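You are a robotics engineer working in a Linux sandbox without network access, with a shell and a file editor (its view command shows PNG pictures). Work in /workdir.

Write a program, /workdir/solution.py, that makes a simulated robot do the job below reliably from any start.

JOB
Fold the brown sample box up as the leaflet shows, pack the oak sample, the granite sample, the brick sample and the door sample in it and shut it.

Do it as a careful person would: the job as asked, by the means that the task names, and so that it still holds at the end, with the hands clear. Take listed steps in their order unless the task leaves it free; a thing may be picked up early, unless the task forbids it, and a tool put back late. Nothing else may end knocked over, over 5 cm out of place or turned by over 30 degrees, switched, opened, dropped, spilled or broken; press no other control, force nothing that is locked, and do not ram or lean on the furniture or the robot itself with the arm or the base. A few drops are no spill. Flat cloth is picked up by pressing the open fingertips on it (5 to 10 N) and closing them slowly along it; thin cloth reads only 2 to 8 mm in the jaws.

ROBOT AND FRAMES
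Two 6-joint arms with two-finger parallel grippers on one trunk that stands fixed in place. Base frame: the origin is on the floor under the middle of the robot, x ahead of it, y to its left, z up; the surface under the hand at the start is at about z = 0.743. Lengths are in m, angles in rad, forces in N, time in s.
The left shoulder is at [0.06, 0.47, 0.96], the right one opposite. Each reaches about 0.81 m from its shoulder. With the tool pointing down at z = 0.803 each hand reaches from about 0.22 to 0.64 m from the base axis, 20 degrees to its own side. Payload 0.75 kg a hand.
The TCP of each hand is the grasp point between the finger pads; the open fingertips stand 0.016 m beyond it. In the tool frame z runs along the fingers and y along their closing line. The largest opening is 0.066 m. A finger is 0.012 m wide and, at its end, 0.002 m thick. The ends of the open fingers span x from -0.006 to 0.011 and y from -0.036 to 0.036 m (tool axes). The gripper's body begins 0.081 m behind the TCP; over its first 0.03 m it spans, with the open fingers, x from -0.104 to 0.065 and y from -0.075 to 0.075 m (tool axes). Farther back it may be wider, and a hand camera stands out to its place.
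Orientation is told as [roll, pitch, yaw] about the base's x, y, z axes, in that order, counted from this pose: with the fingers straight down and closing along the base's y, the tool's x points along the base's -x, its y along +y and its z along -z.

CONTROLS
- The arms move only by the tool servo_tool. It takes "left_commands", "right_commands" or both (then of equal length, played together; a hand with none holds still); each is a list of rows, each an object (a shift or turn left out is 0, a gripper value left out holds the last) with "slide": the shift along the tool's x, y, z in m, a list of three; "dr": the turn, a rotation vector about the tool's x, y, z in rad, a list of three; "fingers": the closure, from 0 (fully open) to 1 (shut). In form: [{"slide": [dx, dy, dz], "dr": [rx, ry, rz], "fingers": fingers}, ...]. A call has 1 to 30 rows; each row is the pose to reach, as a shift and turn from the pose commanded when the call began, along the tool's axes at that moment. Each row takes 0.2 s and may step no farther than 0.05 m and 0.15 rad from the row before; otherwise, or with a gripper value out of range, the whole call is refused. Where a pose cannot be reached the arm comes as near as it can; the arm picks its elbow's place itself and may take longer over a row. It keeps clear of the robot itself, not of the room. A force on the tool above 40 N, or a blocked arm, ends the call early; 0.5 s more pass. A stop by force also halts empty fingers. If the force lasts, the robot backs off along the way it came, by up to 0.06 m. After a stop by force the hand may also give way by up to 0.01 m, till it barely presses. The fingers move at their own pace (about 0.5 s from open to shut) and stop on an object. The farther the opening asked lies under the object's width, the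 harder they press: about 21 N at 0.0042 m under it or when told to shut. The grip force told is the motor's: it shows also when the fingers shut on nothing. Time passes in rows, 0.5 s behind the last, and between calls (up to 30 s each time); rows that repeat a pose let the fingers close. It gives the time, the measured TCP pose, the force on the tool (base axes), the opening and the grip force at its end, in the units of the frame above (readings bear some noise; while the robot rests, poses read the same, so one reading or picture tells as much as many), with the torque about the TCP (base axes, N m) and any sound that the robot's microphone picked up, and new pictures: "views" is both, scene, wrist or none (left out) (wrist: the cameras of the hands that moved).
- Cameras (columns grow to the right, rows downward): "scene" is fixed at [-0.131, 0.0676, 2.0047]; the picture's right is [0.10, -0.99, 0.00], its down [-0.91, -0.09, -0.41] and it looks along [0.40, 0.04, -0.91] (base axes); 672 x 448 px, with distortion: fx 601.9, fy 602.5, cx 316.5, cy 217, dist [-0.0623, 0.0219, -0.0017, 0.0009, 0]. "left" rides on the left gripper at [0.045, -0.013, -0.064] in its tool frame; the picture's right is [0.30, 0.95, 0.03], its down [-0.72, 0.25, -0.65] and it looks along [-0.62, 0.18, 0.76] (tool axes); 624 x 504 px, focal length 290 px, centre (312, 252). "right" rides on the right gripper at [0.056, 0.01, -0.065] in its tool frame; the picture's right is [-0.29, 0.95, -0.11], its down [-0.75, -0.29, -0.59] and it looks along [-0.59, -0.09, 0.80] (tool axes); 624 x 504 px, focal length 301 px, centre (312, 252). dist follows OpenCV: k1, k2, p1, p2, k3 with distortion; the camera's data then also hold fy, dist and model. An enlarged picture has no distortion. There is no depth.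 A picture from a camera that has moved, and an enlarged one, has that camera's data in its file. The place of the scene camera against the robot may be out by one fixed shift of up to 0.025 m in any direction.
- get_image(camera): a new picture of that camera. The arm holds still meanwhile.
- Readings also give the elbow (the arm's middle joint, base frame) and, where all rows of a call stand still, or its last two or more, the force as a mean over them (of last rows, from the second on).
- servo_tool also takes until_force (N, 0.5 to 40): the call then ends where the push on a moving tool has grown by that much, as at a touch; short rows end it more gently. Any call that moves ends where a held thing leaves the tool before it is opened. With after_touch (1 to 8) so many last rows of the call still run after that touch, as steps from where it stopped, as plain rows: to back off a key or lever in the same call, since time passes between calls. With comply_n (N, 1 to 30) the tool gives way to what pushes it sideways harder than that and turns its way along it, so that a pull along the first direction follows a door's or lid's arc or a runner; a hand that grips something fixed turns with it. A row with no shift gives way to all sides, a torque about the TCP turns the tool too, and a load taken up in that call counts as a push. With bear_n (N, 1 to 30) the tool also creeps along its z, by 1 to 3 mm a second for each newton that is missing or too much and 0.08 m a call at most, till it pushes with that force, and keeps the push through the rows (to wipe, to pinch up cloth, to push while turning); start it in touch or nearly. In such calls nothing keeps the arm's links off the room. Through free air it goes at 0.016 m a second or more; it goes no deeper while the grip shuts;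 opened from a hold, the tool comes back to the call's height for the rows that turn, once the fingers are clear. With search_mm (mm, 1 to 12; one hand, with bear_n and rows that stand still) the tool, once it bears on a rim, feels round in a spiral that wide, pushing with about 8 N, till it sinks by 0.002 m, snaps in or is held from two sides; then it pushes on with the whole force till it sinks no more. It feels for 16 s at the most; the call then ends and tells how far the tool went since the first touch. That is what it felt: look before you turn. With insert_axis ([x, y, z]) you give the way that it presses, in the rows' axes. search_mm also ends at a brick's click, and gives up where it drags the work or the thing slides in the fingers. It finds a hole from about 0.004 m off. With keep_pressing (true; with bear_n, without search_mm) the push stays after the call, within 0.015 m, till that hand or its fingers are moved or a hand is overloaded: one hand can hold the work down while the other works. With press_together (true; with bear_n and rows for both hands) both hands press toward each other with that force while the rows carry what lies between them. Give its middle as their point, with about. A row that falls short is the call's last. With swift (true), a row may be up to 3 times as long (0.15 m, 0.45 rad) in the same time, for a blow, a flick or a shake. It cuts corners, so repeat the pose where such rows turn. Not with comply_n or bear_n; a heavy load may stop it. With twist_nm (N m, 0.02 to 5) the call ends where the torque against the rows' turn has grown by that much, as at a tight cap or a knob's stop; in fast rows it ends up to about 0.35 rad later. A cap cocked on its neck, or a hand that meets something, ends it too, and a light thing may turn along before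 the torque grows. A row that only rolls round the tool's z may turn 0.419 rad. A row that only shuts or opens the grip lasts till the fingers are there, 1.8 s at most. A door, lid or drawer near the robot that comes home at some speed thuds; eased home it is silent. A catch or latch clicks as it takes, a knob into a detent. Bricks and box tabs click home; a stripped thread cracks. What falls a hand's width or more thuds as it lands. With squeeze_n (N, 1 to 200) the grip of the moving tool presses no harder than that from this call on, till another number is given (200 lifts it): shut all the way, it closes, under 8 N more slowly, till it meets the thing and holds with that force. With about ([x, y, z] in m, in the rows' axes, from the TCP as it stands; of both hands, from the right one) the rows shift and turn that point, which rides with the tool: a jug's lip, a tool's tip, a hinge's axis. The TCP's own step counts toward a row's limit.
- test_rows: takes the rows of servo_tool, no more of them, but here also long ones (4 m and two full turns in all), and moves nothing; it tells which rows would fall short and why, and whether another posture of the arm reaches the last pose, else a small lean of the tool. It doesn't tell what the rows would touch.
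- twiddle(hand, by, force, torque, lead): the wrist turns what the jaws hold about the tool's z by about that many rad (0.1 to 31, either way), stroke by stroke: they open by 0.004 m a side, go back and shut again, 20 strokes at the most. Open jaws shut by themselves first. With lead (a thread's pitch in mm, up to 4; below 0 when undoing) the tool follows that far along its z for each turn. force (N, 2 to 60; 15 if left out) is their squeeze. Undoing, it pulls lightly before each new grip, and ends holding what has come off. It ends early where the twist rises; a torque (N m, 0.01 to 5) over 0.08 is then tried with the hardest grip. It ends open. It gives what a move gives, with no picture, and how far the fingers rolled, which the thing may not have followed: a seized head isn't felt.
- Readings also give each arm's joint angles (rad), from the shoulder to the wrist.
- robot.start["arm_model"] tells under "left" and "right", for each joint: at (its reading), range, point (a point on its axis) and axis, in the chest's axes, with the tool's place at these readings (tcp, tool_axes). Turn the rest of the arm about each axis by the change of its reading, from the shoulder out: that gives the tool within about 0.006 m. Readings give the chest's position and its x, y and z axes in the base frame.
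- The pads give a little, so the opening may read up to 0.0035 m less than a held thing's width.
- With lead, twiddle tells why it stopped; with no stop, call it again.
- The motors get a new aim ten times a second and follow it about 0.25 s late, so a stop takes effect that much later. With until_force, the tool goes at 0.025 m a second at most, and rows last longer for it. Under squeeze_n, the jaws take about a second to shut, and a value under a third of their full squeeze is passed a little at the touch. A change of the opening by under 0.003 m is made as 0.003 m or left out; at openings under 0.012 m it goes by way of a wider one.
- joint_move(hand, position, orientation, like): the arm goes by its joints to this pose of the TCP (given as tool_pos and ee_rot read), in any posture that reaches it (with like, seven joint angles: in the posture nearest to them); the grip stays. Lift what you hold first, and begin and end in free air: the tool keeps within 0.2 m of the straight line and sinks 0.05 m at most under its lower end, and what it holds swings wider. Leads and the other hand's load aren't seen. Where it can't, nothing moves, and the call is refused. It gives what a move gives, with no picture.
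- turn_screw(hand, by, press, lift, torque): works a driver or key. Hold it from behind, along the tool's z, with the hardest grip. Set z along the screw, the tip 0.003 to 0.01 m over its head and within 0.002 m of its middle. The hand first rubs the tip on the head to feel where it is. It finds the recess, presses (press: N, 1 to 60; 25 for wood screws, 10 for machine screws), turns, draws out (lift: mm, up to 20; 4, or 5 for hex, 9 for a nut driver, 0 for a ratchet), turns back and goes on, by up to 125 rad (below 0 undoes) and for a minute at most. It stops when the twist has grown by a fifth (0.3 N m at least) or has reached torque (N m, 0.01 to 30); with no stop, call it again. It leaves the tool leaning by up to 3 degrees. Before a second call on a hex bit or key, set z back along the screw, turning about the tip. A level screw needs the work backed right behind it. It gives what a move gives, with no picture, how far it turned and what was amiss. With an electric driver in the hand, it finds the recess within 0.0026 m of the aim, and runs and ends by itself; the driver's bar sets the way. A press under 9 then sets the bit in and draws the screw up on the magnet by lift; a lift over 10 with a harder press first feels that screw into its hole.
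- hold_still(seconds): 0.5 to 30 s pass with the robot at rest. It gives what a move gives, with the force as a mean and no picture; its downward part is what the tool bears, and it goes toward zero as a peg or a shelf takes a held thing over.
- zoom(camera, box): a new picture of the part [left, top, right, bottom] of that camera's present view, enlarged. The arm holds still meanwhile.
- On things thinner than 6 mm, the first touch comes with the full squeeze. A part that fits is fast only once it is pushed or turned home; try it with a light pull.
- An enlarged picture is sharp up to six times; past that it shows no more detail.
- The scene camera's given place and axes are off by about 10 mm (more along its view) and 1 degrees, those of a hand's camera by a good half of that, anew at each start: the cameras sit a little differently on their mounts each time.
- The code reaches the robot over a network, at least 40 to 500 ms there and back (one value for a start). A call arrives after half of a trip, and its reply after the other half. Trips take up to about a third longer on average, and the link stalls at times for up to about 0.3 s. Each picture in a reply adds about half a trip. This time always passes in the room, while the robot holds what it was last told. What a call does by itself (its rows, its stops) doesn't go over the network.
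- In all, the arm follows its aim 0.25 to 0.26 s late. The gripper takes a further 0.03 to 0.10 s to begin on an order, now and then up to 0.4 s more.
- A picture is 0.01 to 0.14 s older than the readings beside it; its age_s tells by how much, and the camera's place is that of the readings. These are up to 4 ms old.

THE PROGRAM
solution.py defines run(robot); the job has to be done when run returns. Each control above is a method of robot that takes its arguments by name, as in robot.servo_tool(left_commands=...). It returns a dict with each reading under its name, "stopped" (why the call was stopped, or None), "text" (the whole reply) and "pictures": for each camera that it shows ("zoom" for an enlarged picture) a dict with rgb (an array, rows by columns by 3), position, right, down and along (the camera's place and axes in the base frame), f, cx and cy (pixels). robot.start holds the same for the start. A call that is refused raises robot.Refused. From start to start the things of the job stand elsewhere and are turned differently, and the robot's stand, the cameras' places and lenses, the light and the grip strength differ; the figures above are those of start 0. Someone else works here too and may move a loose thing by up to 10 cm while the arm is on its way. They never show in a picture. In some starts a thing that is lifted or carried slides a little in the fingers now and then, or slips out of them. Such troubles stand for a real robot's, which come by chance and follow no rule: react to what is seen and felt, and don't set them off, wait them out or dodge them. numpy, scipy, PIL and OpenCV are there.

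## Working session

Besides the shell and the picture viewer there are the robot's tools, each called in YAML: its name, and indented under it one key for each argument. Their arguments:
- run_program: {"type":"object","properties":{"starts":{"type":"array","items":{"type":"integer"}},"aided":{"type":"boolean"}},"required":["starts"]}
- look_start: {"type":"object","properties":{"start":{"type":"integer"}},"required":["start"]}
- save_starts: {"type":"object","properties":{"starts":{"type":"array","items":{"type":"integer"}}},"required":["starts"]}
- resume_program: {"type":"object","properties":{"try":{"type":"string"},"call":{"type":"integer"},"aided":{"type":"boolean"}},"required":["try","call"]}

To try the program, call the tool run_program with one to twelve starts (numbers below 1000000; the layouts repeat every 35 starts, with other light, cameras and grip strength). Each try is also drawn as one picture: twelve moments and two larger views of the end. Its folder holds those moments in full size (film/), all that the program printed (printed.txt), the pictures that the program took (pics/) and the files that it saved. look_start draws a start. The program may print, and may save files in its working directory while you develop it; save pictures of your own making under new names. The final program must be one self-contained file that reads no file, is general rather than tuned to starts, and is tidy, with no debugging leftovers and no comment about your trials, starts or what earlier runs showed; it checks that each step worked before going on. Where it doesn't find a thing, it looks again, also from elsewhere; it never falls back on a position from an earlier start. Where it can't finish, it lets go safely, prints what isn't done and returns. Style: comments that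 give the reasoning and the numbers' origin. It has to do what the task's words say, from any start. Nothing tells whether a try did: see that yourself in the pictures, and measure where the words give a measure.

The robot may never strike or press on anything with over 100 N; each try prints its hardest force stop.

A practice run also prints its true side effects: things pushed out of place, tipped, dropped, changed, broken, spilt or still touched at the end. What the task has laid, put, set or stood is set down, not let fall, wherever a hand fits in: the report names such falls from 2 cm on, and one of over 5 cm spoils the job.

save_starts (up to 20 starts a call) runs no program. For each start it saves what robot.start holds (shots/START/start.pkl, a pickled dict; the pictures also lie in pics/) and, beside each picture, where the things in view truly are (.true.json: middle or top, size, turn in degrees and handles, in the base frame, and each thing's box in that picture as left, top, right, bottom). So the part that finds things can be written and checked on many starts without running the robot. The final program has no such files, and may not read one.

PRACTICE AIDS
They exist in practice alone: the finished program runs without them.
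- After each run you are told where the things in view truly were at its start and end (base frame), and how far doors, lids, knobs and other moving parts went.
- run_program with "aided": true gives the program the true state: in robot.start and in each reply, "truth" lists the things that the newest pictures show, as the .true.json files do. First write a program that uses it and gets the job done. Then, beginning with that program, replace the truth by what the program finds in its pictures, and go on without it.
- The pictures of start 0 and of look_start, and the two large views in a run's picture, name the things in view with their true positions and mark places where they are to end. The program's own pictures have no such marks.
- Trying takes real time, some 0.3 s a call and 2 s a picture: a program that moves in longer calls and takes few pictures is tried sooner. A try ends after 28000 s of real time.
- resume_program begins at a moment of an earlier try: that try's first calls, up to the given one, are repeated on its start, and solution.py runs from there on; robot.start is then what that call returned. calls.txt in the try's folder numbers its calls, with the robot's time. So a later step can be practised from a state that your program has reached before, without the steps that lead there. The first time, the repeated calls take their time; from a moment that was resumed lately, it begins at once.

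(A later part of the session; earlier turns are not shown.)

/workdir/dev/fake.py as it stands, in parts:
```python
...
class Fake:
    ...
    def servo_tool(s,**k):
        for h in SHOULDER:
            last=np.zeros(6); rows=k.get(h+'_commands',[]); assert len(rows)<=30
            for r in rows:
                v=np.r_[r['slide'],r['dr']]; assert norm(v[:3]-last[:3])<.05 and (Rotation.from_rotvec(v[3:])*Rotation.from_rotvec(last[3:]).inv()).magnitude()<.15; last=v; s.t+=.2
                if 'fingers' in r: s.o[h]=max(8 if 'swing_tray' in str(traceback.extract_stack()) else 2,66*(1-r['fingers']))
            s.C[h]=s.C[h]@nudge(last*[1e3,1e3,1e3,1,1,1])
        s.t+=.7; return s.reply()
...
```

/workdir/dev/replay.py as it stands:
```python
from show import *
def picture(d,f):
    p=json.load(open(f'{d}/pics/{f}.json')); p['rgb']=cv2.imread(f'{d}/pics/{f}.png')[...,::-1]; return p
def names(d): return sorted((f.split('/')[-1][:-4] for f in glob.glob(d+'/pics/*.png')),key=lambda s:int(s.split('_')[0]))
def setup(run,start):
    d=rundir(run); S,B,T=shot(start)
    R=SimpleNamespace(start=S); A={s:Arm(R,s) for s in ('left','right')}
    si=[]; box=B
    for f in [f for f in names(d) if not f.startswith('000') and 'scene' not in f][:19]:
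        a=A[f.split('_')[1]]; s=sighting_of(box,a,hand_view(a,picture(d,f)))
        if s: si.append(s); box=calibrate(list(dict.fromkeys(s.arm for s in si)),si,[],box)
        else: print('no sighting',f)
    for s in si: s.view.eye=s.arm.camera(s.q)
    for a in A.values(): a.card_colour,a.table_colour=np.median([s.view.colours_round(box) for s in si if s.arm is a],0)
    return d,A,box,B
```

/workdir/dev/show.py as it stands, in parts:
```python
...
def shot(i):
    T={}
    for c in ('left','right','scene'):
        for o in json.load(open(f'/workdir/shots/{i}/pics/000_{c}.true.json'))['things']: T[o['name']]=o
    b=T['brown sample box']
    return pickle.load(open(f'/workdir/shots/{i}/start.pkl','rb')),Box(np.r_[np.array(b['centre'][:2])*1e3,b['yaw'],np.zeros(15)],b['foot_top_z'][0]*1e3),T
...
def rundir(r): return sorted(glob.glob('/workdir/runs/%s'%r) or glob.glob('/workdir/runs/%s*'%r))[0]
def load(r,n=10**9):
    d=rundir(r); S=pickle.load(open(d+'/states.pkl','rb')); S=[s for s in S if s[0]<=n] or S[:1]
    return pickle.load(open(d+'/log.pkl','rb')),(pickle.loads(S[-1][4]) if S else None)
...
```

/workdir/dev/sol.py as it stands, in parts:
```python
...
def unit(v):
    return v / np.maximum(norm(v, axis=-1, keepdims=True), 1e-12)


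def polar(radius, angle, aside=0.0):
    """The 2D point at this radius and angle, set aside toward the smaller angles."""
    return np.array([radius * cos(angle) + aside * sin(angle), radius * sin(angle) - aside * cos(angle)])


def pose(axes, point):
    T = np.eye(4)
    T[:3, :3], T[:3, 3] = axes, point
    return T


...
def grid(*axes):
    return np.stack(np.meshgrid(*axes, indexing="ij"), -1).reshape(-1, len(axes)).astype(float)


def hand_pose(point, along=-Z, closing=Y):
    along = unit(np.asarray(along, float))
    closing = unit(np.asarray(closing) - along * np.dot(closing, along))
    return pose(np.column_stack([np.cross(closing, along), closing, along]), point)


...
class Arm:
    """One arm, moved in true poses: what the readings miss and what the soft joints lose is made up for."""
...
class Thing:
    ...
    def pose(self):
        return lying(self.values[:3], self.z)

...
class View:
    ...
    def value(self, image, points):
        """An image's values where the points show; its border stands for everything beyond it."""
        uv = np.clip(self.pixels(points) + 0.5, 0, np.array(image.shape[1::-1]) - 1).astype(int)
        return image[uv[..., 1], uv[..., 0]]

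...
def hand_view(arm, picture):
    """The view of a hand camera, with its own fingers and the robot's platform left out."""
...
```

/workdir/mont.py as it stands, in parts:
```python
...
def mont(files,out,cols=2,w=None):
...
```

View /workdir/tmp/o.png

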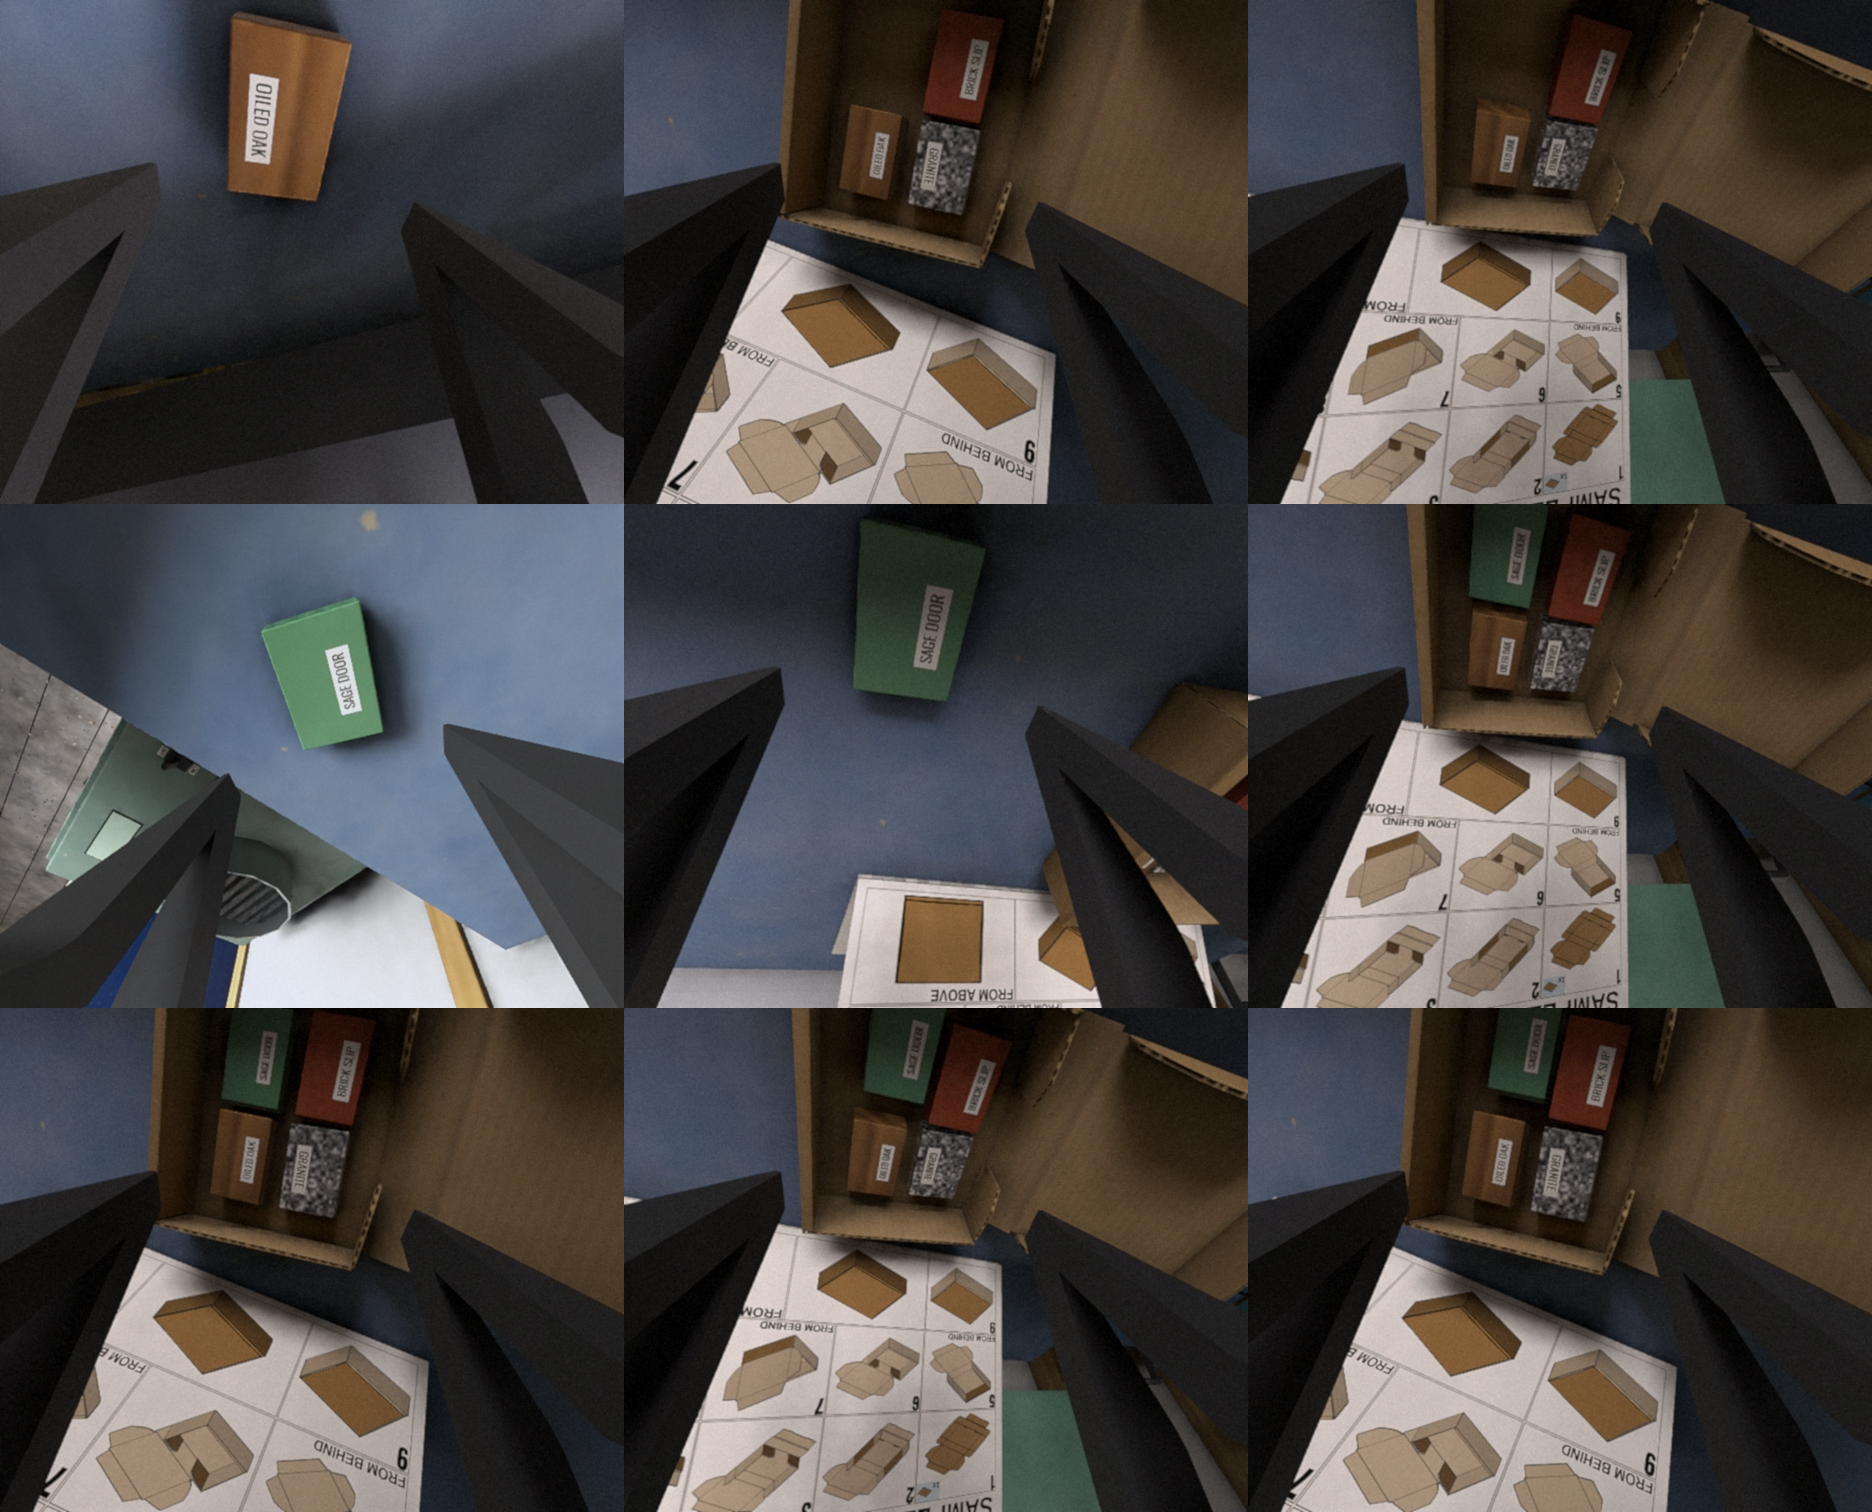

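```bash
cd /workdir && cat src/p7_bench.py; sed -n 1,120p src/p4_vision.py
```

```text
# ---------------------------------------------------------------------------------------------------------- looking

TABLE_ABOUT = 743.0
# Standpoints for calibration: the point of the blank to look at, the camera's offset from it and the hand's roll.
# They begin high, while the arm's error is unknown, and spread over the tilts and rolls that folding needs.
LEFT_STANDPOINTS = [((0, 60), (-90, 0, 330), 0), ((0, 0), (20, -60, 290), -40), ((0, 200), (-40, 90, 280), 40),
                    ((0, 260), (-20, -110, 200), 85), ((-70, 230), (70, 0, 190), 10), ((90, 200), (-140, 0, 170), -10),
                    ((100, 0), (20, 0, 190), 0), ((-100, 0), (-50, -30, 200), 25), ((0, -130), (0, 110, 200), -70),
                    ((0, -120), (-30, -110, 200), -110), ((60, -60), (-130, 0, 210), -170),
                    ((0, 180), (0, 20, 230), -150)]
RIGHT_STANDPOINTS = [((0, -110), (-50, -140, 330), 70), ((0, -130), (-120, -200, 260), 30),
                     ((0, -130), (60, -200, 260), 110), ((0, -140), (0, -60, 240), 150),
                     ((0, -140), (-40, -100, 220), 0), ((0, -140), (0, -260, 220), 80),
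                     ((0, -120), (30, -120, 300), 50)]


class Bench:
    """The robot at the table: what it knows of the things there, and how it looks and gets ready for a step."""

    def __init__(self, robot):
        self.robot = robot
        self.left, self.right = Arm(robot, "left"), Arm(robot, "right")
        self.box = self.room = None
        self.focus, self.outcomes = np.zeros(3), [{}]

    @property
    def front_locked(self):
        return self.left.clicks > 0

    def travel(self, arm, T, width=None, holding=False):
        tops = [self.box.folded(outcome).corners()[:, 2].max() for outcome in self.outcomes]
        top = max(tops) if arm is self.left else self.box.z + 56
        arm.travel(T, max(top + 35, self.box.z + 70), width, holding)

    def park(self, arm):
        T = hand_pose([280, 440 if arm is self.left else -330, 970])
        if norm((arm.aim() - T)[:3, 3]) > 20:
            self.travel(arm, T, WIDEST)
            arm.command_known = False  # The commanded pose of an idle arm wanders by up to 10 mm in time.

    def picture(self, arm):
        return hand_view(arm, self.robot.get_image(camera=arm.side)["pictures"][arm.side])

    def scene(self, *earlier):
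        """A view of the scene camera.  The arms are black, so with earlier pictures they can be taken out."""
        picture = self.robot.get_image(camera="scene")["pictures"]["scene"]
        view = View(picture, camera_pose(picture))
        for other in earlier:
            view.rgb = np.where((other.rgb.sum(-1) > 1.15 * view.rgb.sum(-1))[..., None], other.rgb, view.rgb)
        view.hide_platform()
        return view

    def view_from(self, arm, target, offset, roll=0.0):
        """Look at the target just past the fingertips, from as near to target + offset as there is room for."""
        sight, options = unit(22 * X - arm.mount[:3, 3] * (1, 0.5, 1)), []
        for change in grid(range(-120, 121, 30), range(-240, 121, 30), (0, 40, 80), (-30, 0, 30)):
            eye = target + offset + change[:3]
            R = (hand_pose(eye, target - eye, np.r_[polar(1, 90 + roll + change[3]), 0])[:3, :3]
                 @ hand_pose(eye, sight)[:3, :3].T)
            options.append((norm(change), pose(R, eye - R @ arm.mount[:3, 3])))
        change, poses = map(np.array, zip(*options))
        leeway = self.room.leeway(arm, poses[:, None])
        if leeway.max() < 15:
            raise Setback("there is no room to look from")
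        self.travel(arm, poses[np.where(leeway < 15, np.inf, change).argmin()], WIDEST)
        return self.picture(arm)

    def find_blank(self):
        """Find the flat blank with the scene camera, anywhere within the left arm's reach."""
        views = [self.scene()]
        for arm, y in ((self.right, -330), (self.left, 440), (self.left, 200), (self.left, 650)):
            arm.travel(hand_pose([280, y, 1000]), 1000, WIDEST)
            if arm is self.right:
                continue
            views.append(self.scene(*views))
            blank = Box(np.r_[380, 260, 0, np.zeros(len(CREASES))], TABLE_ABOUT)
            views[-1].seek_card(views[-1].colours_round(blank)[0])
            blank = search(views[-1:], search(views[-1:], blank, 240, 60, 14, 4), 20, 6, 5, 1.5)
            fit = refine(views[-1:], blank, np.r_[20, 20, 5, blank.values[3:]], (8, 0.012))
            if fit.points > 120:
                return blank, views[-1]
        raise Setback("the flat box was not found")

    def sight_blank(self, arm, standpoints, sightings):
        """Calibrate an arm on the flat blank, from standpoints given as (point of the blank, offset, roll)."""
        enough = len(sightings) + 2 * len(standpoints) // 3
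        for point, offset, roll in standpoints:
            try:
                view = self.view_from(arm, moved(self.box.pose, (*point, 0)), offset, roll)
                sighting = sighting_of(self.box, arm, view)
            except Setback:
                continue
            if sighting:
                sightings.append(sighting)
                self.box = calibrate(list(dict.fromkeys(s.arm for s in sightings)), sightings, [], self.box)
        if len(sightings) < enough:
            raise Setback(f"the flat box has been moved, or the {arm.side} hand's camera does not make it out")

    def touch_blank(self, point):
        """The left arm's joint readings with its shut fingers resting on the blank, near this point of it."""
        arm, points = self.left, grid(range(-70, 71, 20), range(-60, 261, 20), [CARD])
        poses = np.array([hand_pose(at) for at in moved(self.box.pose, points)])
        tight = np.maximum(20 - self.room.leeway(arm, poses[:, None]), 0)
        T = poses[(norm(points[:, :2] - point, axis=1) + 20 * tight).argmin()]
        self.travel(arm, raised(T, 40), 0)
        arm.move(raised(T, 10), pace=12)
        for depth in range(0, 13, 3):
            arm.move(raised(T, -depth), press=3, pace=5)
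            if arm.reading("ft_force")[2] > 6:  # Friction alone reads as up to 4 N.
                return posture(arm.side, arm.read())
        raise Setback("the box was not felt where it was seen")

    def survey(self):
        """Find the blank, calibrate both arms and the scene camera on it, and find the leaflet."""
        self.box, scene = self.find_blank()
        self.room, sightings = Room(self.box), []
        self.left.error, self.right.error = np.zeros((2, len(Arm.ERROR_SIZE)))
        self.sight_blank(self.left, LEFT_STANDPOINTS[:-2], sightings)
        scene = self.scene(scene)
        self.park(self.left)
        self.sight_blank(self.right, RIGHT_STANDPOINTS, sightings)
        self.park(self.right)
        self.sight_blank(self.left, LEFT_STANDPOINTS[-2:], sightings)  # These show that it has lain still.
        self.park(self.left)
        scene.seek_card(scene.colours_round(self.box)[0])
        seen = search([scene], search([scene], self.box, 80, 6, 8, 2), 10, 3, 4, 1)
        fit = refine([scene], seen, np.r_[20, 20, 5, seen.values[3:]], (8, 0.012))
        scene.eye = self.box.pose @ inv(fit.thing.pose) @ fit.eyes[0]
        for sighting in sightings:
            sighting.view.eye = sighting.arm.camera(sighting.q)
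        for arm in (self.left, self.right):
            colours = [sighting.view.colours_round(self.box) for sighting in sightings if sighting.arm is arm]
            arm.card_colour, arm.table_colour = np.median(colours, 0)
        self.room = Room(self.box)
        leaflet, agreement = find_leaflet([sighting.view for sighting in sightings] + [scene], self.box.z)
        if agreement > 1:  # As much as one perfect picture.
            self.room.leaflet = leaflet
            self.room.bears(leaflet.corners())
        touches = [self.touch_blank(point) for point in ((60, -40), (0, 40), (40, 220))]
        self.box = calibrate([self.left, self.right], sightings, touches, self.box)
        self.room.z = self.box.z

    def expect(self, *outcomes):
        """Note at which angles a move may leave some creases, the likeliest first.  The next look decides."""
        self.outcomes = [*outcomes, {name: self.box[name] for name in outcomes[0]}]
        self.box = self.box.folded(outcomes[0])

    def look(self):
        """Measure the box from two sides of the point in focus.  It may have been moved by 10 cm; if it is not
        made out within that, it is looked for farther afield, from higher up."""
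        target, views = moved(self.box.pose, self.focus), []
        for offsets, reach, swing, enough in ((((-100, -60, 260), (40, 70, 260)), 130, 30, 0.78),
                                              (((-60, 100, 400), (-60, -100, 400)), 260, 90, 0.66)):
            for offset in sorted(offsets, key=lambda offset: norm(target + offset - self.left.aim()[:3, 3])):
                views.append(self.view_from(self.left, target, offset, self.box.values[2]))
                views[-1].seek_card(self.left.card_colour)
            fits = []
            for outcome in self.outcomes:
                if all(fit.share < 0.88 for fit in fits):  # The right shape has some 0.85 to 0.99 of its outline.
                    fits.append(measure(views, self.box.folded(outcome), list(outcome), reach, swing))
            fit = max(fits, key=lambda fit: fit.points * fit.share ** 3)
            if fit.points > 60 and fit.share > enough:
                self.box, self.outcomes = fit.thing, [{}]
                return views
        raise Setback("the box does not look as it should")
# ----------------------------------------------------------------------------------------------------------- vision

# One open finger in the hand's frame, with some margin, as it shows in the hand cameras.
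FINGER = np.array([(x, y, z) for half, thick, z in ((10, 5, 3), (29, 22, -60))
                   for x in (3 - half, 3 + half) for y in (-2.5, thick)], float)
# The robot's platform, from the pictures and from where the robot refuses to go: front edge, top and underside.
PLATFORM_FRONT, PLATFORM_TOP, PLATFORM_UNDER = 178.0, 837.0, 773.0


def warmth(rgb):
    """By how much a colour is more yellow than blue."""
    return rgb @ np.float32((0.5, 1, -1.5)) / rgb.sum(-1)


class View:
    """A picture and where it was taken.  `evidence` tells for each pixel whether it shows the thing sought (1),
    something else (-1) or nothing of use (0)."""

    def __init__(self, picture, eye):
        self.lens = {key: value for key, value in picture.items() if key != "rgb"}
        self.eye = eye
        # The added 6 grey levels keep the colour of nearly black pixels from being noise.
        self.rgb = cv2.GaussianBlur(np.asarray(picture["rgb"], np.float32), (0, 0), 0.7) + 6
        self.clear = np.pad(np.ones(np.subtract(self.rgb.shape[:2], 4), np.float32), 2)
        self.evidence = np.zeros_like(self.clear)

    def pixels(self, points):
        P = (points - self.eye[:3, 3]) @ self.eye[:3, :3]
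        x, y = (P[..., k] / np.maximum(P[..., 2], 3) for k in (0, 1))
        if self.lens.get("dist") is not None:
            k1, k2, p1, p2, k3 = self.lens["dist"]
            r = np.minimum(x * x + y * y, 2)
            gain = 1 + r * (k1 + r * (k2 + r * k3))
            x, y = x * gain + 2 * p1 * x * y + p2 * (r + 2 * x * x), y * gain + p1 * (r + 2 * y * y) + 2 * p2 * x * y
        f = self.lens["f"]
        return np.stack([self.lens["cx"] + f * x, self.lens["cy"] + self.lens.get("fy", f) * y], -1) - 0.5

    def value(self, image, points):
        """An image's values where the points show; its border stands for everything beyond it."""
        uv = np.clip(self.pixels(points) + 0.5, 0, np.array(image.shape[1::-1]) - 1).astype(int)
        return image[uv[..., 1], uv[..., 0]]

    def covered_by(self, solid):
        return cv2.fillConvexPoly(np.zeros_like(self.clear), cv2.convexHull(self.pixels(solid).astype(np.int32)), 1)

    def hide(self, solid):
        self.clear *= 1 - self.covered_by(solid)

    def rays(self):
        """The direction in which each pixel looks, distortion aside."""
        rows, columns = np.indices(self.clear.shape) + 0.5
        return np.dstack([columns - self.lens["cx"], rows - self.lens["cy"],
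                          np.full(rows.shape, self.lens["f"])]) @ self.eye[:3, :3].T

    def hide_platform(self):
        rays = self.rays()
        for height in (PLATFORM_TOP, PLATFORM_UNDER):
            reach = (height - self.eye[2, 3]) / np.minimum(rays[..., 2], -1e-3)
            self.clear[self.eye[0, 3] + reach * rays[..., 0] < PLATFORM_FRONT + 8] = 0  # The camera's error.

    def colours_round(self, box):
        """The colours of the card and of the table: the warmest and the coldest that are common near the box."""
        around = moved(box.pose, grid(range(-180, 181, 10), range(-220, 341, 10), [CARD]))
        around = around[self.value(self.clear, around) > 0]
        if len(around) < 100:
            raise Setback("the box is out of sight")
        colours = self.value(self.rgb, around)[np.argsort(self.value(warmth(self.rgb), around))]
        return [np.median(colours[int(a * len(colours)):int(b * len(colours))], 0)
                for a, b in ((0.8, 0.9), (0.02, 0.1))]

    def seek_card(self, card):
        """Card is told by its warmth, which floor, paper and table lack by 0.1 to 0.3.  In shade, where it is lit by
        other card, it is warmer still, by 0.035 at half the light; that sets it off from the dark, reddish floor."""
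        expected = warmth(card) + 0.035 * np.clip(np.log2(card.sum() / self.rgb.sum(-1)), 0, 1)
        self.evidence = np.clip((warmth(self.rgb) - expected + 0.085) / 0.05, -1, 1) * self.clear

    def seek_samples(self, table, z):
        """Against the table's colour, oak and brick are 0.9 or more redder and the door 0.3 greener, in logarithms
        of the channels' ratios.  The granite is only 0.3 redder, hardly more than a shadow, but it has speckles
        under 6 mm wide all over.  They are lighter by 0.1 to 0.3, where the camera's grain makes 0.03 at most."""
        def closed(image, mm):
            size = 2 * int(mm * self.lens["f"] / (self.eye[2, 3] - z) / 2) + 1
            return cv2.morphologyEx(image.astype(np.float32), cv2.MORPH_CLOSE,
                                    cv2.getStructuringElement(cv2.MORPH_ELLIPSE, (size, size)))

        tint, light = np.log(self.rgb / table), np.log(self.rgb.sum(-1) + 120)  # The 120 tame the grain in shadow.
        red, green = tint @ (1, 0, -1), tint @ (-0.5, 1, -0.5)
        speckles = light + closed(-light, 6)
        speckled = -closed(-closed(speckles * self.clear, 12), 12)  # Single specks and lines drop out.
        unlike = np.maximum.reduce([red / 0.6, green / 0.18, speckled / 0.08 + np.minimum(red, 0.4) / 0.75])
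        self.evidence = np.clip(2.5 * (closed(unlike * self.clear, 12) - 1), -1, 1) * self.clear


class Outline:
    """Points on the outline that a thing shows to a camera, each bound to the edge on which it lies."""

    def __init__(self, view, thing, spacing):
        solids, eye = thing.solids(), moved(inv(thing.pose), view.eye[:3, 3])
        corners = np.concatenate(solids)
        # The thing is cast from the camera on the table, which works for corners behind the lens as well.
        cast = eye[:2] + (corners[:, :2] - eye[:2]) * (eye[2] / np.maximum(eye[2] - corners[:, 2:], 5))
        covered, first, found = np.zeros((1600, 1600), np.uint8), 0, []
        for solid in solids:
            hull = first + cv2.convexHull(cast[first:first + len(solid)].astype(np.float32), returnPoints=False)[:, 0]
            cv2.fillConvexPoly(covered, np.round(cast[hull] + 800).astype(np.int32), 1)
            for a, b in zip(hull, np.roll(hull, -1)):
                n = int(min(norm(corners[b] - corners[a]), norm(cast[b] - cast[a])) / spacing + 0.3)
                found += [(a, b, (k + 0.5) / n) for k in range(n)]
            first += len(solid)
        a, b, share = np.array(found).T
        a, b, share = a.astype(int), b.astype(int), share[:, None]
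        outward = unit(cast[b] - cast[a]) @ [[0, -1], [1, 0]]
        free = np.ones(len(a), bool)
        for gap in (1.8, 5):  # The slits between panels are narrower than 5 mm and do not count.
            x, y = np.clip(cast[a] + share * (cast[b] - cast[a]) + gap * outward + 800.5, 0, 1599).astype(int).T
            free &= covered[y, x] == 0
        self.a, self.b, self.share = a[free], b[free], share[free]
        self.outward = np.pad(outward[free], ((0, 0), (0, 1)))

    def points(self, thing):
```

```bash
cd /workdir && cat > dev/d.py <<'E'
from replay import *
out={}
for fx in (0,-20,-30,-40):
  res=[]
  for f in sorted(glob.glob('shots/*/start.pkl'),key=lambda f:int(f.split('/')[1])):
    i=int(f.split('/')[1]); S=pickle.load(open(f,'rb'))
    arm=Arm(SimpleNamespace(start=S),'left'); pic=S['pictures']['left']
    target=np.array([400+fx,200,763.]); vis=[]
    for offset in ((-100,-60,260),(40,70,260)):
        sight=unit(22*X-arm.mount[:3,3]*(1,.5,1)); eye=target+offset
        R=hand_pose(eye,target-eye,np.r_[polar(1,90),0])[:3,:3]@hand_pose(eye,sight)[:3,:3].T
        T=pose(R,eye-R@arm.mount[:3,3])
        v=hand_view(arm,pic); v.eye=T@arm.mount
        P=grid(np.linspace(-80,80,17),np.linspace(-58,58,9),[24])+(400,200,743)
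        vis.append(v.value(v.clear,P).mean())
    res.append((i,*vis))
  res=np.array(res); print(fx,len(res),np.round(np.percentile(res[:,1:]*100,[0,10,50,90],axis=0).T), res[res[:,0]==158,1:]*100)
E
./py dev/d.py
```

```text
0 47 [[ 90.  97. 100. 100.]
 [ 90.  98. 100. 100.]] [[92.2 90.8]]
-20 47 [[ 99. 100. 100. 100.]
 [ 97. 100. 100. 100.]] [[ 99.3 100. ]]
-30 47 [[100. 100. 100. 100.]
 [ 97. 100. 100. 100.]] [[100. 100.]]
-40 47 [[100. 100. 100. 100.]
 [ 97. 100. 100. 100.]] [[100. 100.]]
```

```bash
cd /workdir && grep -n "focus" src/*.py | grep -v pc_job; cat runs/088_start160/printed.txt; cat > dev/d.py <<'E'
from replay import *
d=rundir('088_start160')
fs=names(d); print(fs[-130:-60])
S,B,T=shot(160)
for n,o in T.items():
    if n.endswith('sample') or n in('leaflet','brown sample box'): print(n,o['centre'],o.get('size'),o.get('yaw'))
E
./py dev/d.py
```

```text
src/p7_bench.py:24:        self.focus, self.outcomes = np.zeros(3), [{}]
src/p7_bench.py:149:        """Measure the box from two sides of the point in focus.  It may have been moved by 10 cm; if it is not
src/p7_bench.py:151:        target, views = moved(self.box.pose, self.focus), []
src/pb_packing.py:28:        self.focus = 20 * Z
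Setback while trying to pack sample 2 of 4: the fingers have not got hold of a sample.
Setback while trying to pack sample 2 of 4: a sample is no longer where it was.
Setback while trying to pack sample 2 of 4: a sample is no longer where it was.
Setback while trying to pack sample 2 of 4: a sample is no longer where it was.
Setback while trying to pack sample 2 of 4: a sample is no longer where it was.
Setback while trying to pack sample 2 of 4: a sample is no longer where it was.
Gave up, because a sample is no longer where it was.  Not done: pack sample 2 of 4, pack sample 3 of 4, pack sample 4 of 4, shut the lid, take the hands away.
['288_left', '291_left', '299_left', '301_left', '304_left', '317_left', '319_left', '321_left', '342_left', '344_left', '347_left', '369_left', '371_left', '375_left', '382_left', '384_left', '386_left', '407_left', '409_left', '413_left', '421_left', '423_left', '425_left', '473_left', '475_left', '477_left', '484_left', '486_left', '490_left', '511_left', '513_left', '515_left', '537_left', '539_left', '541_left', '551_left', '553_left', '556_left', '586_left', '588_left', '591_left', '606_left', '608_left', '611_left', '618_left', '620_left', '622_left', '649_left', '651_left', '654_left', '677_left', '679_left', '681_left', '699_left', '701_left', '703_left', '710_left', '712_left', '715_left', '743_left', '745_left', '747_left', '760_left', '762_left', '764_left', '771_left', '773_left', '776_left', '785_left', '787_left']
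brown sample box [0.416, 0.276, 0.748] [0.193, 0.163, 0.003] -6.0
oak sample [0.59, -0.184, 0.758] [0.07, 0.045, 0.021] 87.0
granite sample [0.553, 0.031, 0.757] [0.061, 0.042, 0.02] -20.0
brick sample [0.358, -0.065, 0.757] [0.064, 0.041, 0.019] -27.0
door sample [0.411, 0.03, 0.756] [0.074, 0.05, 0.019] -19.0
```

```bash
cd /workdir && cat > dev/d.py <<'E'
from replay import *
d=rundir('088_start160')
fs=names(d); print(fs[-60:]); print(fs[20:40])
E
./py dev/d.py
```

```text
['789_left', '794_left', '804_left', '806_left', '811_right', '826_left', '834_left', '836_left', '841_right', '844_right', '847_right', '849_right', '851_right', '854_right', '859_left', '862_left', '865_left', '871_left', '874_left', '876_left', '881_right', '884_right', '887_right', '889_right', '891_right', '894_right', '899_left', '902_left', '905_left', '910_right', '913_right', '916_right', '918_right', '920_right', '923_right', '928_left', '930_left', '933_left', '939_left', '942_left', '944_left', '949_right', '953_right', '956_right', '958_right', '960_right', '963_right', '968_left', '971_left', '973_left', '978_right', '981_right', '984_right', '986_right', '988_right', '991_right', '997_left', '999_left', '1002_left', '1008_left']
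['061_right', '064_right', '066_right', '074_left', '077_left', '099_right', '102_right', '106_right', '112_left', '134_left', '137_left', '140_left', '165_left', '168_left', '171_left', '186_left', '188_left', '192_left', '200_left', '203_left']
```

```bash
cd /workdir && cat > dev/d.py <<'E'
from replay import *
d=rundir('088_start160')
fs=['794_left','806_left','811_right','826_left','841_right','844_right','871_left','939_left','1008_left']
mont([f'{d}/pics/{f}.png' for f in fs],'tmp/o.png',3,500)
E
./py dev/d.py
```

```text
(no output)
```

View /workdir/tmp/o.png

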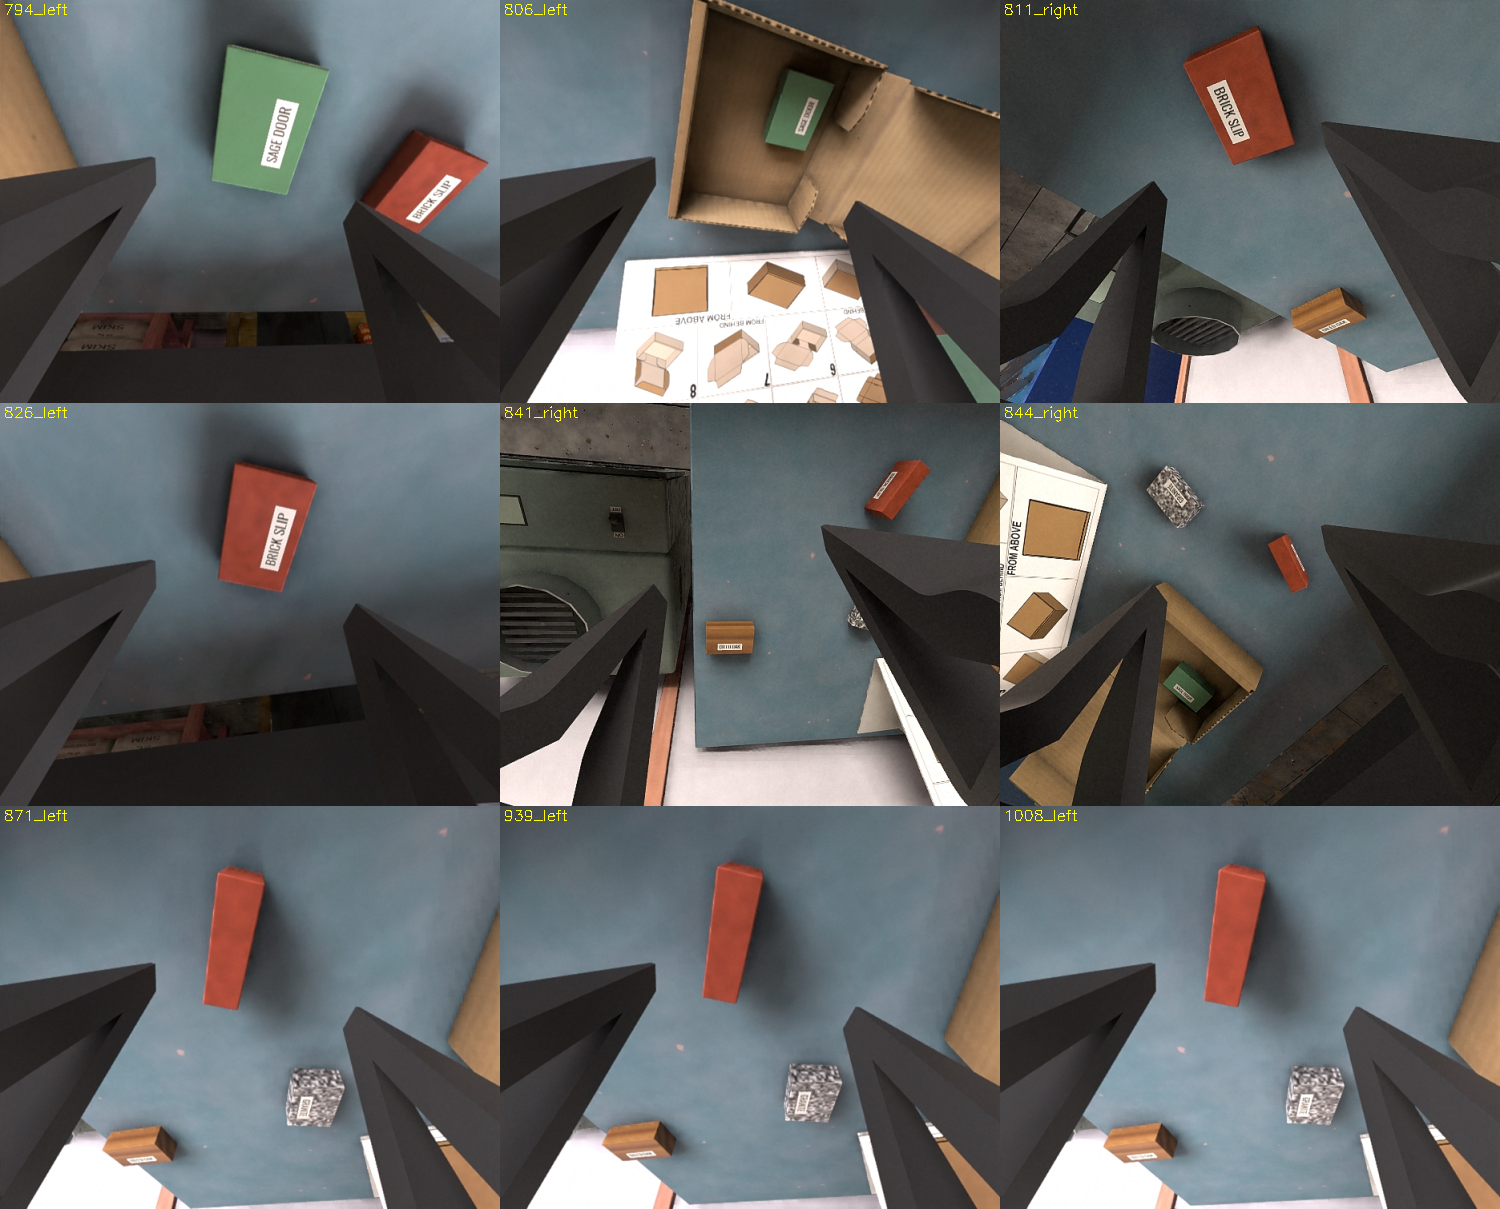

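```bash
cd /workdir && grep -n get_image runs/088_start160/calls.txt | awk '{print NR": "$0}' | tail -62 | head -10; ls runs/088_start160/pics/*.png | wc -l;  grep -c get_image runs/088_start160/calls.txt; cat src/p2_arm.py
```

```text
114: 721:721 2022.2 s get_image
115: 723:723 2027.7 s get_image
116: 725:725 2034.9 s get_image
117: 730:730 2051.6 s get_image
118: 740:740 2083.4 s get_image
119: 742:742 2089.1 s get_image
120: 747:747 2103.1 s get_image
121: 761:761 2144.6 s get_image
122: 769:769 2168.4 s get_image
123: 771:771 2173.9 s get_image
178
175
# ------------------------------------------------------------------------------------------------------------- arms

# Link lengths and joint ranges as robot.start["arm_model"] tells them.  The joints are counted here as waist,
# shoulder, elbow, forearm roll, wrist pitch and wrist roll, all zero with the forearm and the hand level.
SHOULDER = {"left": np.array([60, 469.8, 960]), "right": np.array([60, -470.2, 960])}
UPPER_ARM, FOREARM, HAND = np.array([59.55, 0, 300]), 300.0, 215.74
TIP_BEYOND_TCP, WIDEST = 16.0, 66.0
LOWEST = np.array([-3.054, -1.815, -1.536, -3.054, -1.832, -3.054])
HIGHEST = np.array([3.054, 1.221, 1.536, 3.054, 2.199, 3.054])
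HAND_LEVEL = np.array([[0, 0, 1.0], [0, 1, 0], [-1, 0, 0]])
HAND_DOWN = np.diag([-1.0, 1, -1])
# The hand's outline in its own frame: the open fingers, their rail, what stands out to either side, the wrist.
HAND_OUTLINE = np.concatenate([grid([0], (-36, 36), [0]), grid((-24, 24), (-50, 50), [-60]),
                               grid((-22, 22), (-75, 75), (-88, -127)), grid([65], (-25, 25), (-78, -127)),
                               grid([-104], (-22, 22), (-115, -150)), grid((-35, 35), (-35, 35), (-170, -245))])
# The same as balls, for the gap between the two arms.
BALL = 33.0
HAND_BALLS = np.concatenate([grid([0], [0], range(-245, -30, 30)), grid([0], (-50, -25, 25, 50), [-105]),
                             grid((25, 45), [0], [-100]), grid((-30, -55, -85), [0], [-132])])
# How the soft joints follow, from commands compared with readings: their stiffness (N m/rad), their droop under
# the arm's weight (rad/N m) and the lag that friction leaves (rad, the shoulder's growing with its load).
STIFFNESS = np.array([43, 265, 227, 78, 37, 10.4])
DROOP = np.array([0, 2.1, 2.5, 9, 3, 0]) / 1e3
FRICTION, FRICTION_BY_LOAD = np.array([2, 3.7, 7, 2.5, 3.7, 3]) / 1e3, np.array([0, 1.15, 0, 0, 0, 0]) / 1e3

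# One point of a hand's way: its pose, its opening (None: as it is), how hard it is to press down and, if it has
# lifted a large part of the box there, the box's corners.
Way = namedtuple("Way", "pose width press box", defaults=(None, 0.0, None))


def chain(side, q):
    """The hand's pose, and a point on each joint's axis and that axis."""
    waist = rotation(Z * q[0])
    upper = waist @ rotation(Y * q[1])
    fore = upper @ rotation(Y * q[2]) @ rotation(X * q[3])
    hand = fore @ rotation(Y * q[4]) @ rotation(X * q[5])
    shoulder = SHOULDER[side]
    elbow = shoulder + upper @ UPPER_ARM
    wrist = elbow + FOREARM * fore[:, 0]
    return (pose(hand @ HAND_LEVEL, wrist + HAND * hand[:, 0]),
            np.array([shoulder, shoulder, elbow, wrist, wrist, wrist]),
            np.array([Z, waist[:, 1], waist[:, 1], fore[:, 0], fore[:, 1], hand[:, 0]]))


def posture(side, T):
    """Joint angles for a pose or a stack of poses, elbow up.  Out of reach, the arm comes out stretched."""
    wrist = T[..., :3, 3] - HAND * T[..., :3, 2] - SHOULDER[side]
    upper, kink = norm(UPPER_ARM), np.arctan2(UPPER_ARM[0], UPPER_ARM[2])
    far = np.clip(norm(wrist, axis=-1), 50, upper + FOREARM - 1)
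    waist = np.arctan2(wrist[..., 1], wrist[..., 0])
    shoulder = (np.arctan2(norm(wrist[..., :2], axis=-1), wrist[..., 2]) - kink
                - np.arccos((upper ** 2 + far ** 2 - FOREARM ** 2) / (2 * upper * far)))
    elbow = np.pi / 2 + kink - np.arccos((upper ** 2 + FOREARM ** 2 - far ** 2) / (2 * upper * FOREARM))
    fore = Rotation.from_euler("ZY", np.stack([waist, shoulder + elbow], -1).reshape(-1, 2)).inv().as_matrix()
    M = fore.reshape(waist.shape + (3, 3)) @ T[..., :3, :3] @ HAND_LEVEL.T
    return np.stack([waist, shoulder, elbow, np.arctan2(M[..., 1, 0], -M[..., 2, 0]),
                     np.arccos(np.clip(M[..., 0, 0], -1, 1)), np.arctan2(M[..., 0, 1], M[..., 0, 2])], -1)


def loads(side, q):
    """Joint torques (N m) from the arm's own weight, and from one newton along x, y and z at the fingertips."""
    T, points, axes = chain(side, q)

    def per_newton(at, last_joint):
        return np.cross(axes, at - points) * (np.arange(6) <= last_joint)[:, None] / 1e3

    # Weights (N) and their places, estimated from the size of the links.
    weights = [(7.75, points[1] + 0.7 * (points[2] - points[1]), 1),
               (7.16, points[2] + 0.62 * (points[3] - points[2]), 2),
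               (1.13, points[3] + 47 * T[:3, 2], 4), (8.34, points[3] + 110 * T[:3, 2] - 12 * T[:3, 0], 5)]
    return sum(w * per_newton(at, joint) @ -Z for w, at, joint in weights), per_newton(T[:3, 3], 5)


def camera_pose(picture):
    axes = np.column_stack([picture["right"], picture["down"], picture["along"]])
    return pose(Rotation.from_matrix(axes).as_matrix(), 1e3 * np.array(picture["position"]))


class Arm:
    """One arm, moved in true poses: what the readings miss and what the soft joints lose is made up for."""

    # The error of the readings is told by each joint's offset (rad) and bend under load (rad/N m), and by the
    # camera's shift and turn on its mount.  These are their likely sizes, from the robot's description.
    ERROR_SIZE = np.r_[[0.03, 0.03, 0.03, 0.08, 0.05, 0.05], [0.003] * 6, [5.0] * 3, [0.01] * 3]

    def __init__(self, robot, side):
        self.robot, self.side, self.reply = robot, side, robot.start
        self.error = np.zeros(18)
        self.mount = inv(self.read()) @ camera_pose(robot.start["pictures"][side])
        self.clicks, self.squeeze = 0, 200
        self.card_colour = self.table_colour = None
        self.restart()

    def restart(self):
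        """Go on from where the arm is.  Rows count from the commanded pose, which can only be estimated."""
        self.q = posture(self.side, self.read())
        # Which way each joint last went, and what the readings have shown to be wanting in angle and in force.
        self.drift, self.trim, self.surplus = np.zeros(6), np.zeros(6), np.zeros(3)
        self.command, self.command_known = self.order(), False

    def reading(self, name):
        return np.array(self.reply[f"{self.side}_{name}"])

    def read(self):
        axes = Rotation.from_euler("xyz", self.reading("ee_rot")).as_matrix() @ HAND_DOWN
        return pose(axes, 1e3 * self.reading("tool_pos")) @ shift(TIP_BEYOND_TCP * Z)

    def opening(self):
        return 1e3 * float(self.reading("opening"))

    def true(self, q):
        return chain(self.side, q + self.error[:6] + self.error[6:12] * loads(self.side, q)[0])[0]

    def joints(self, T):
        q = posture(self.side, T) - self.error[:6]
        return np.clip(q - self.error[6:12] * loads(self.side, q)[0], LOWEST + 0.03, HIGHEST - 0.03)

    def at(self):
        return self.true(posture(self.side, self.read()))

    def aim(self):
        return self.true(self.q)

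    def camera(self, q):
        return self.true(q) @ self.mount @ nudge(self.error[12:])

    def friction(self):
        return FRICTION + FRICTION_BY_LOAD * abs(loads(self.side, self.q)[0])

    def order(self, press=0.0):
        """The pose of the TCP to command so that the joints come to rest at self.q and the hand presses down."""
        weight, lever = loads(self.side, self.q)
        give = lever @ (self.surplus * min(press / 10, 1) - press * Z) / STIFFNESS
        q = self.q - DROOP * weight + self.friction() * self.drift + self.trim + give
        return chain(self.side, q)[0] @ shift(-TIP_BEYOND_TCP * Z)

    def follow(self, ways, pace=25.0, planted=False, holding=False, **options):
        """Move through the ways, pace mm a row at most.  A planted hand stands still on the table, where
        an allowance for friction would only add to its force."""
        rows, last, here = [], self.command, self.aim()
        for way in ways:
            for T in straight(here, way.pose, pace, 5.5):
                q = self.joints(T)
                # Friction swings round within about 3 mrad; a trim holds only near where it was found.
                self.drift = np.zeros(6) if planted else np.clip(self.drift + (q - self.q) / 0.003, -1, 1)
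                self.trim *= 0 if planted else np.exp(-abs(q - self.q) / 0.1)
                self.q = q
                rows += [(C, way.width) for C in straight(last, self.order(way.press), pace + 4, 8)]
                last = rows[-1][0]
            here = way.pose
        self.play(rows, holding, **options)

    def play(self, rows, holding=False, **options):
        while rows:
            batch, back = [], inv(self.command)
            for C, width in rows[:30]:
                D = back @ C
                batch.append({"slide": (D[:3, 3] / 1e3).tolist(),
                              "dr": Rotation.from_matrix(D[:3, :3]).as_rotvec().tolist()})
                if width is not None:
                    batch[-1]["fingers"] = float(np.clip(1 - width / WIDEST, 0, 1))
            self.reply = self.robot.servo_tool(**{self.side + "_commands": batch}, squeeze_n=self.squeeze,
                                               **options)
            self.clicks += "".join(re.findall(r"heard:.*", self.reply["text"])).count("click")
            stopped = self.reply["stopped"] or "short by" in self.reply["text"] and "a pose was out of reach"
            if not stopped:
                self.command, rows = rows[len(batch) - 1][0], rows[30:]
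                continue
            planned = self.q, self.drift, self.trim, self.surplus
            self.restart()
            if holding or "held thing left" not in stopped:
                raise Setback(stopped)
            # Card that slides out of the fingers is part of several folds: go on from that row.
            self.q, self.drift, self.trim, self.surplus = planned
            rows = rows[min(int(re.search(r"row (\d+)", stopped)[1]), len(rows) - 1):]
            rows[:1] = [(C, rows[0][1]) for C in straight(self.command, rows[0][0], 30, 8)]

    def move(self, T, width=None, press=0.0, **options):
        self.follow([Way(T, width, press)], **options)

    def bear(self, ways, least, most, per_call=2, **options):
        """Follow the ways in short calls, and keep the pressing force within bounds.  Left alone it is up to
        10 N off; sideways, up to 5 N of the reading is the joints' friction."""
        for k in range(0, len(ways), per_call):
            self.follow(ways[k:k + per_call], **options)
            force = self.reading("ft_force")
            excess = force - np.clip(force, (-5, -5, least), (5, 5, most))
            self.surplus = np.clip(self.surplus + (0.5, 0.5, 0.8) * excess, -14, 14)

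    def keep_height(self, ways, press):
        """Follow the ways in short calls, pressing as hard as it takes to keep the fingertips down on them."""
        for k in range(0, len(ways), 4):
            self.follow([way._replace(press=press) for way in ways[k:k + 4]])
            press = np.clip(press + 1.2 * (self.at() - self.aim())[2, 3], 0, 25)  # The arm gives 1 mm to 1.2 N.

    def rise(self, by, **options):
        self.move(raised(self.aim(), by), **options)

    def let_go(self, width, back):
        """Open the fingers and draw them back along themselves."""
        self.follow([Way(self.aim(), width)] * 3 + [Way(self.aim() @ shift(-back * Z))], pace=12)

    def fingers(self, width):
        self.play([(self.command, width)] * 3)

    def settle(self, within=1.5, holding=False):
        """Take out what friction has left between the aim and the readings."""
        for _ in range(7):
            if norm(self.at()[:3, 3] - self.aim()[:3, 3]) < within:
                break
            lead = self.friction() * self.drift + self.trim + self.q - posture(self.side, self.read())
            self.drift = np.clip(lead / self.friction(), -1, 1)
            self.trim = np.clip(lead - self.friction() * self.drift, -0.02, 0.02)
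            self.play([(self.order(), None)] * 2, holding)

    def travel(self, T, height, width=None, holding=False):
        """Go up till the whole hand is above this height, across, and down to T."""
        A, B = (raised(P, max(0, height - moved(P, HAND_OUTLINE)[:, 2].min())) for P in (self.aim(), T))
        if not self.command_known:
            # A move by the joints names its pose outright, so the commanded pose is known from then on.
            self.move(A)
            self.reply = self.robot.joint_move(
                hand=self.side, position=(self.command[:3, 3] / 1e3).tolist(),
                orientation=Rotation.from_matrix(self.command[:3, :3] @ HAND_DOWN).as_euler("xyz").tolist())
            self.command_known = True
        # The hand turns as evenly moving joints would turn it, which keeps the wrist within its ranges.
        qa, qb = self.joints(A), self.joints(B)
        n = int(max(abs(qb - qa).sum() / 0.2, norm(B[:3, 3] - A[:3, 3]) / 24)) + 2
        across = [pose(self.true(q)[:3, :3], p)
                  for q, p in zip(np.linspace(qa, qb, n), np.linspace(A[:3, 3], B[:3, 3], n))]
        self.surplus = np.zeros(3)
        # After a fast move the arm needs two more rows to catch up.
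        self.follow([Way(A)] + [Way(P, width) for P in across[1:] + [T] * 3], holding=holding)
```

```bash
cd /workdir && sed -n 760,769p runs/088_start160/calls.txt; cat > solution.py <<'E'
def run(robot):
    def show(r):
        print(r['t'], r['left_tool_pos'], r['left_ee_rot'], r['left_ft_force'], r['left_opening'], r['left_grasp_force'], r.get('stopped'))
        for o in r.get('truth') or []:
            if o['name'].startswith('brick'): print(o)
    show(robot.start)
    r = robot.servo_tool(left_commands=[{}], views='wrist'); show(r)
    r = robot.servo_tool(left_commands=[{'fingers':1}]*3, squeeze_n=200, views='wrist'); show(r)
E
```

```text
760 2144.3 s servo_tool
761 2144.6 s get_image
762 2146.5 s servo_tool
763 2148.3 s servo_tool
764 2150.1 s servo_tool
765 2152.8 s servo_tool
766 2159.8 s servo_tool
767 2166.6 s servo_tool
768 2168.1 s servo_tool
769 2168.4 s get_image
```

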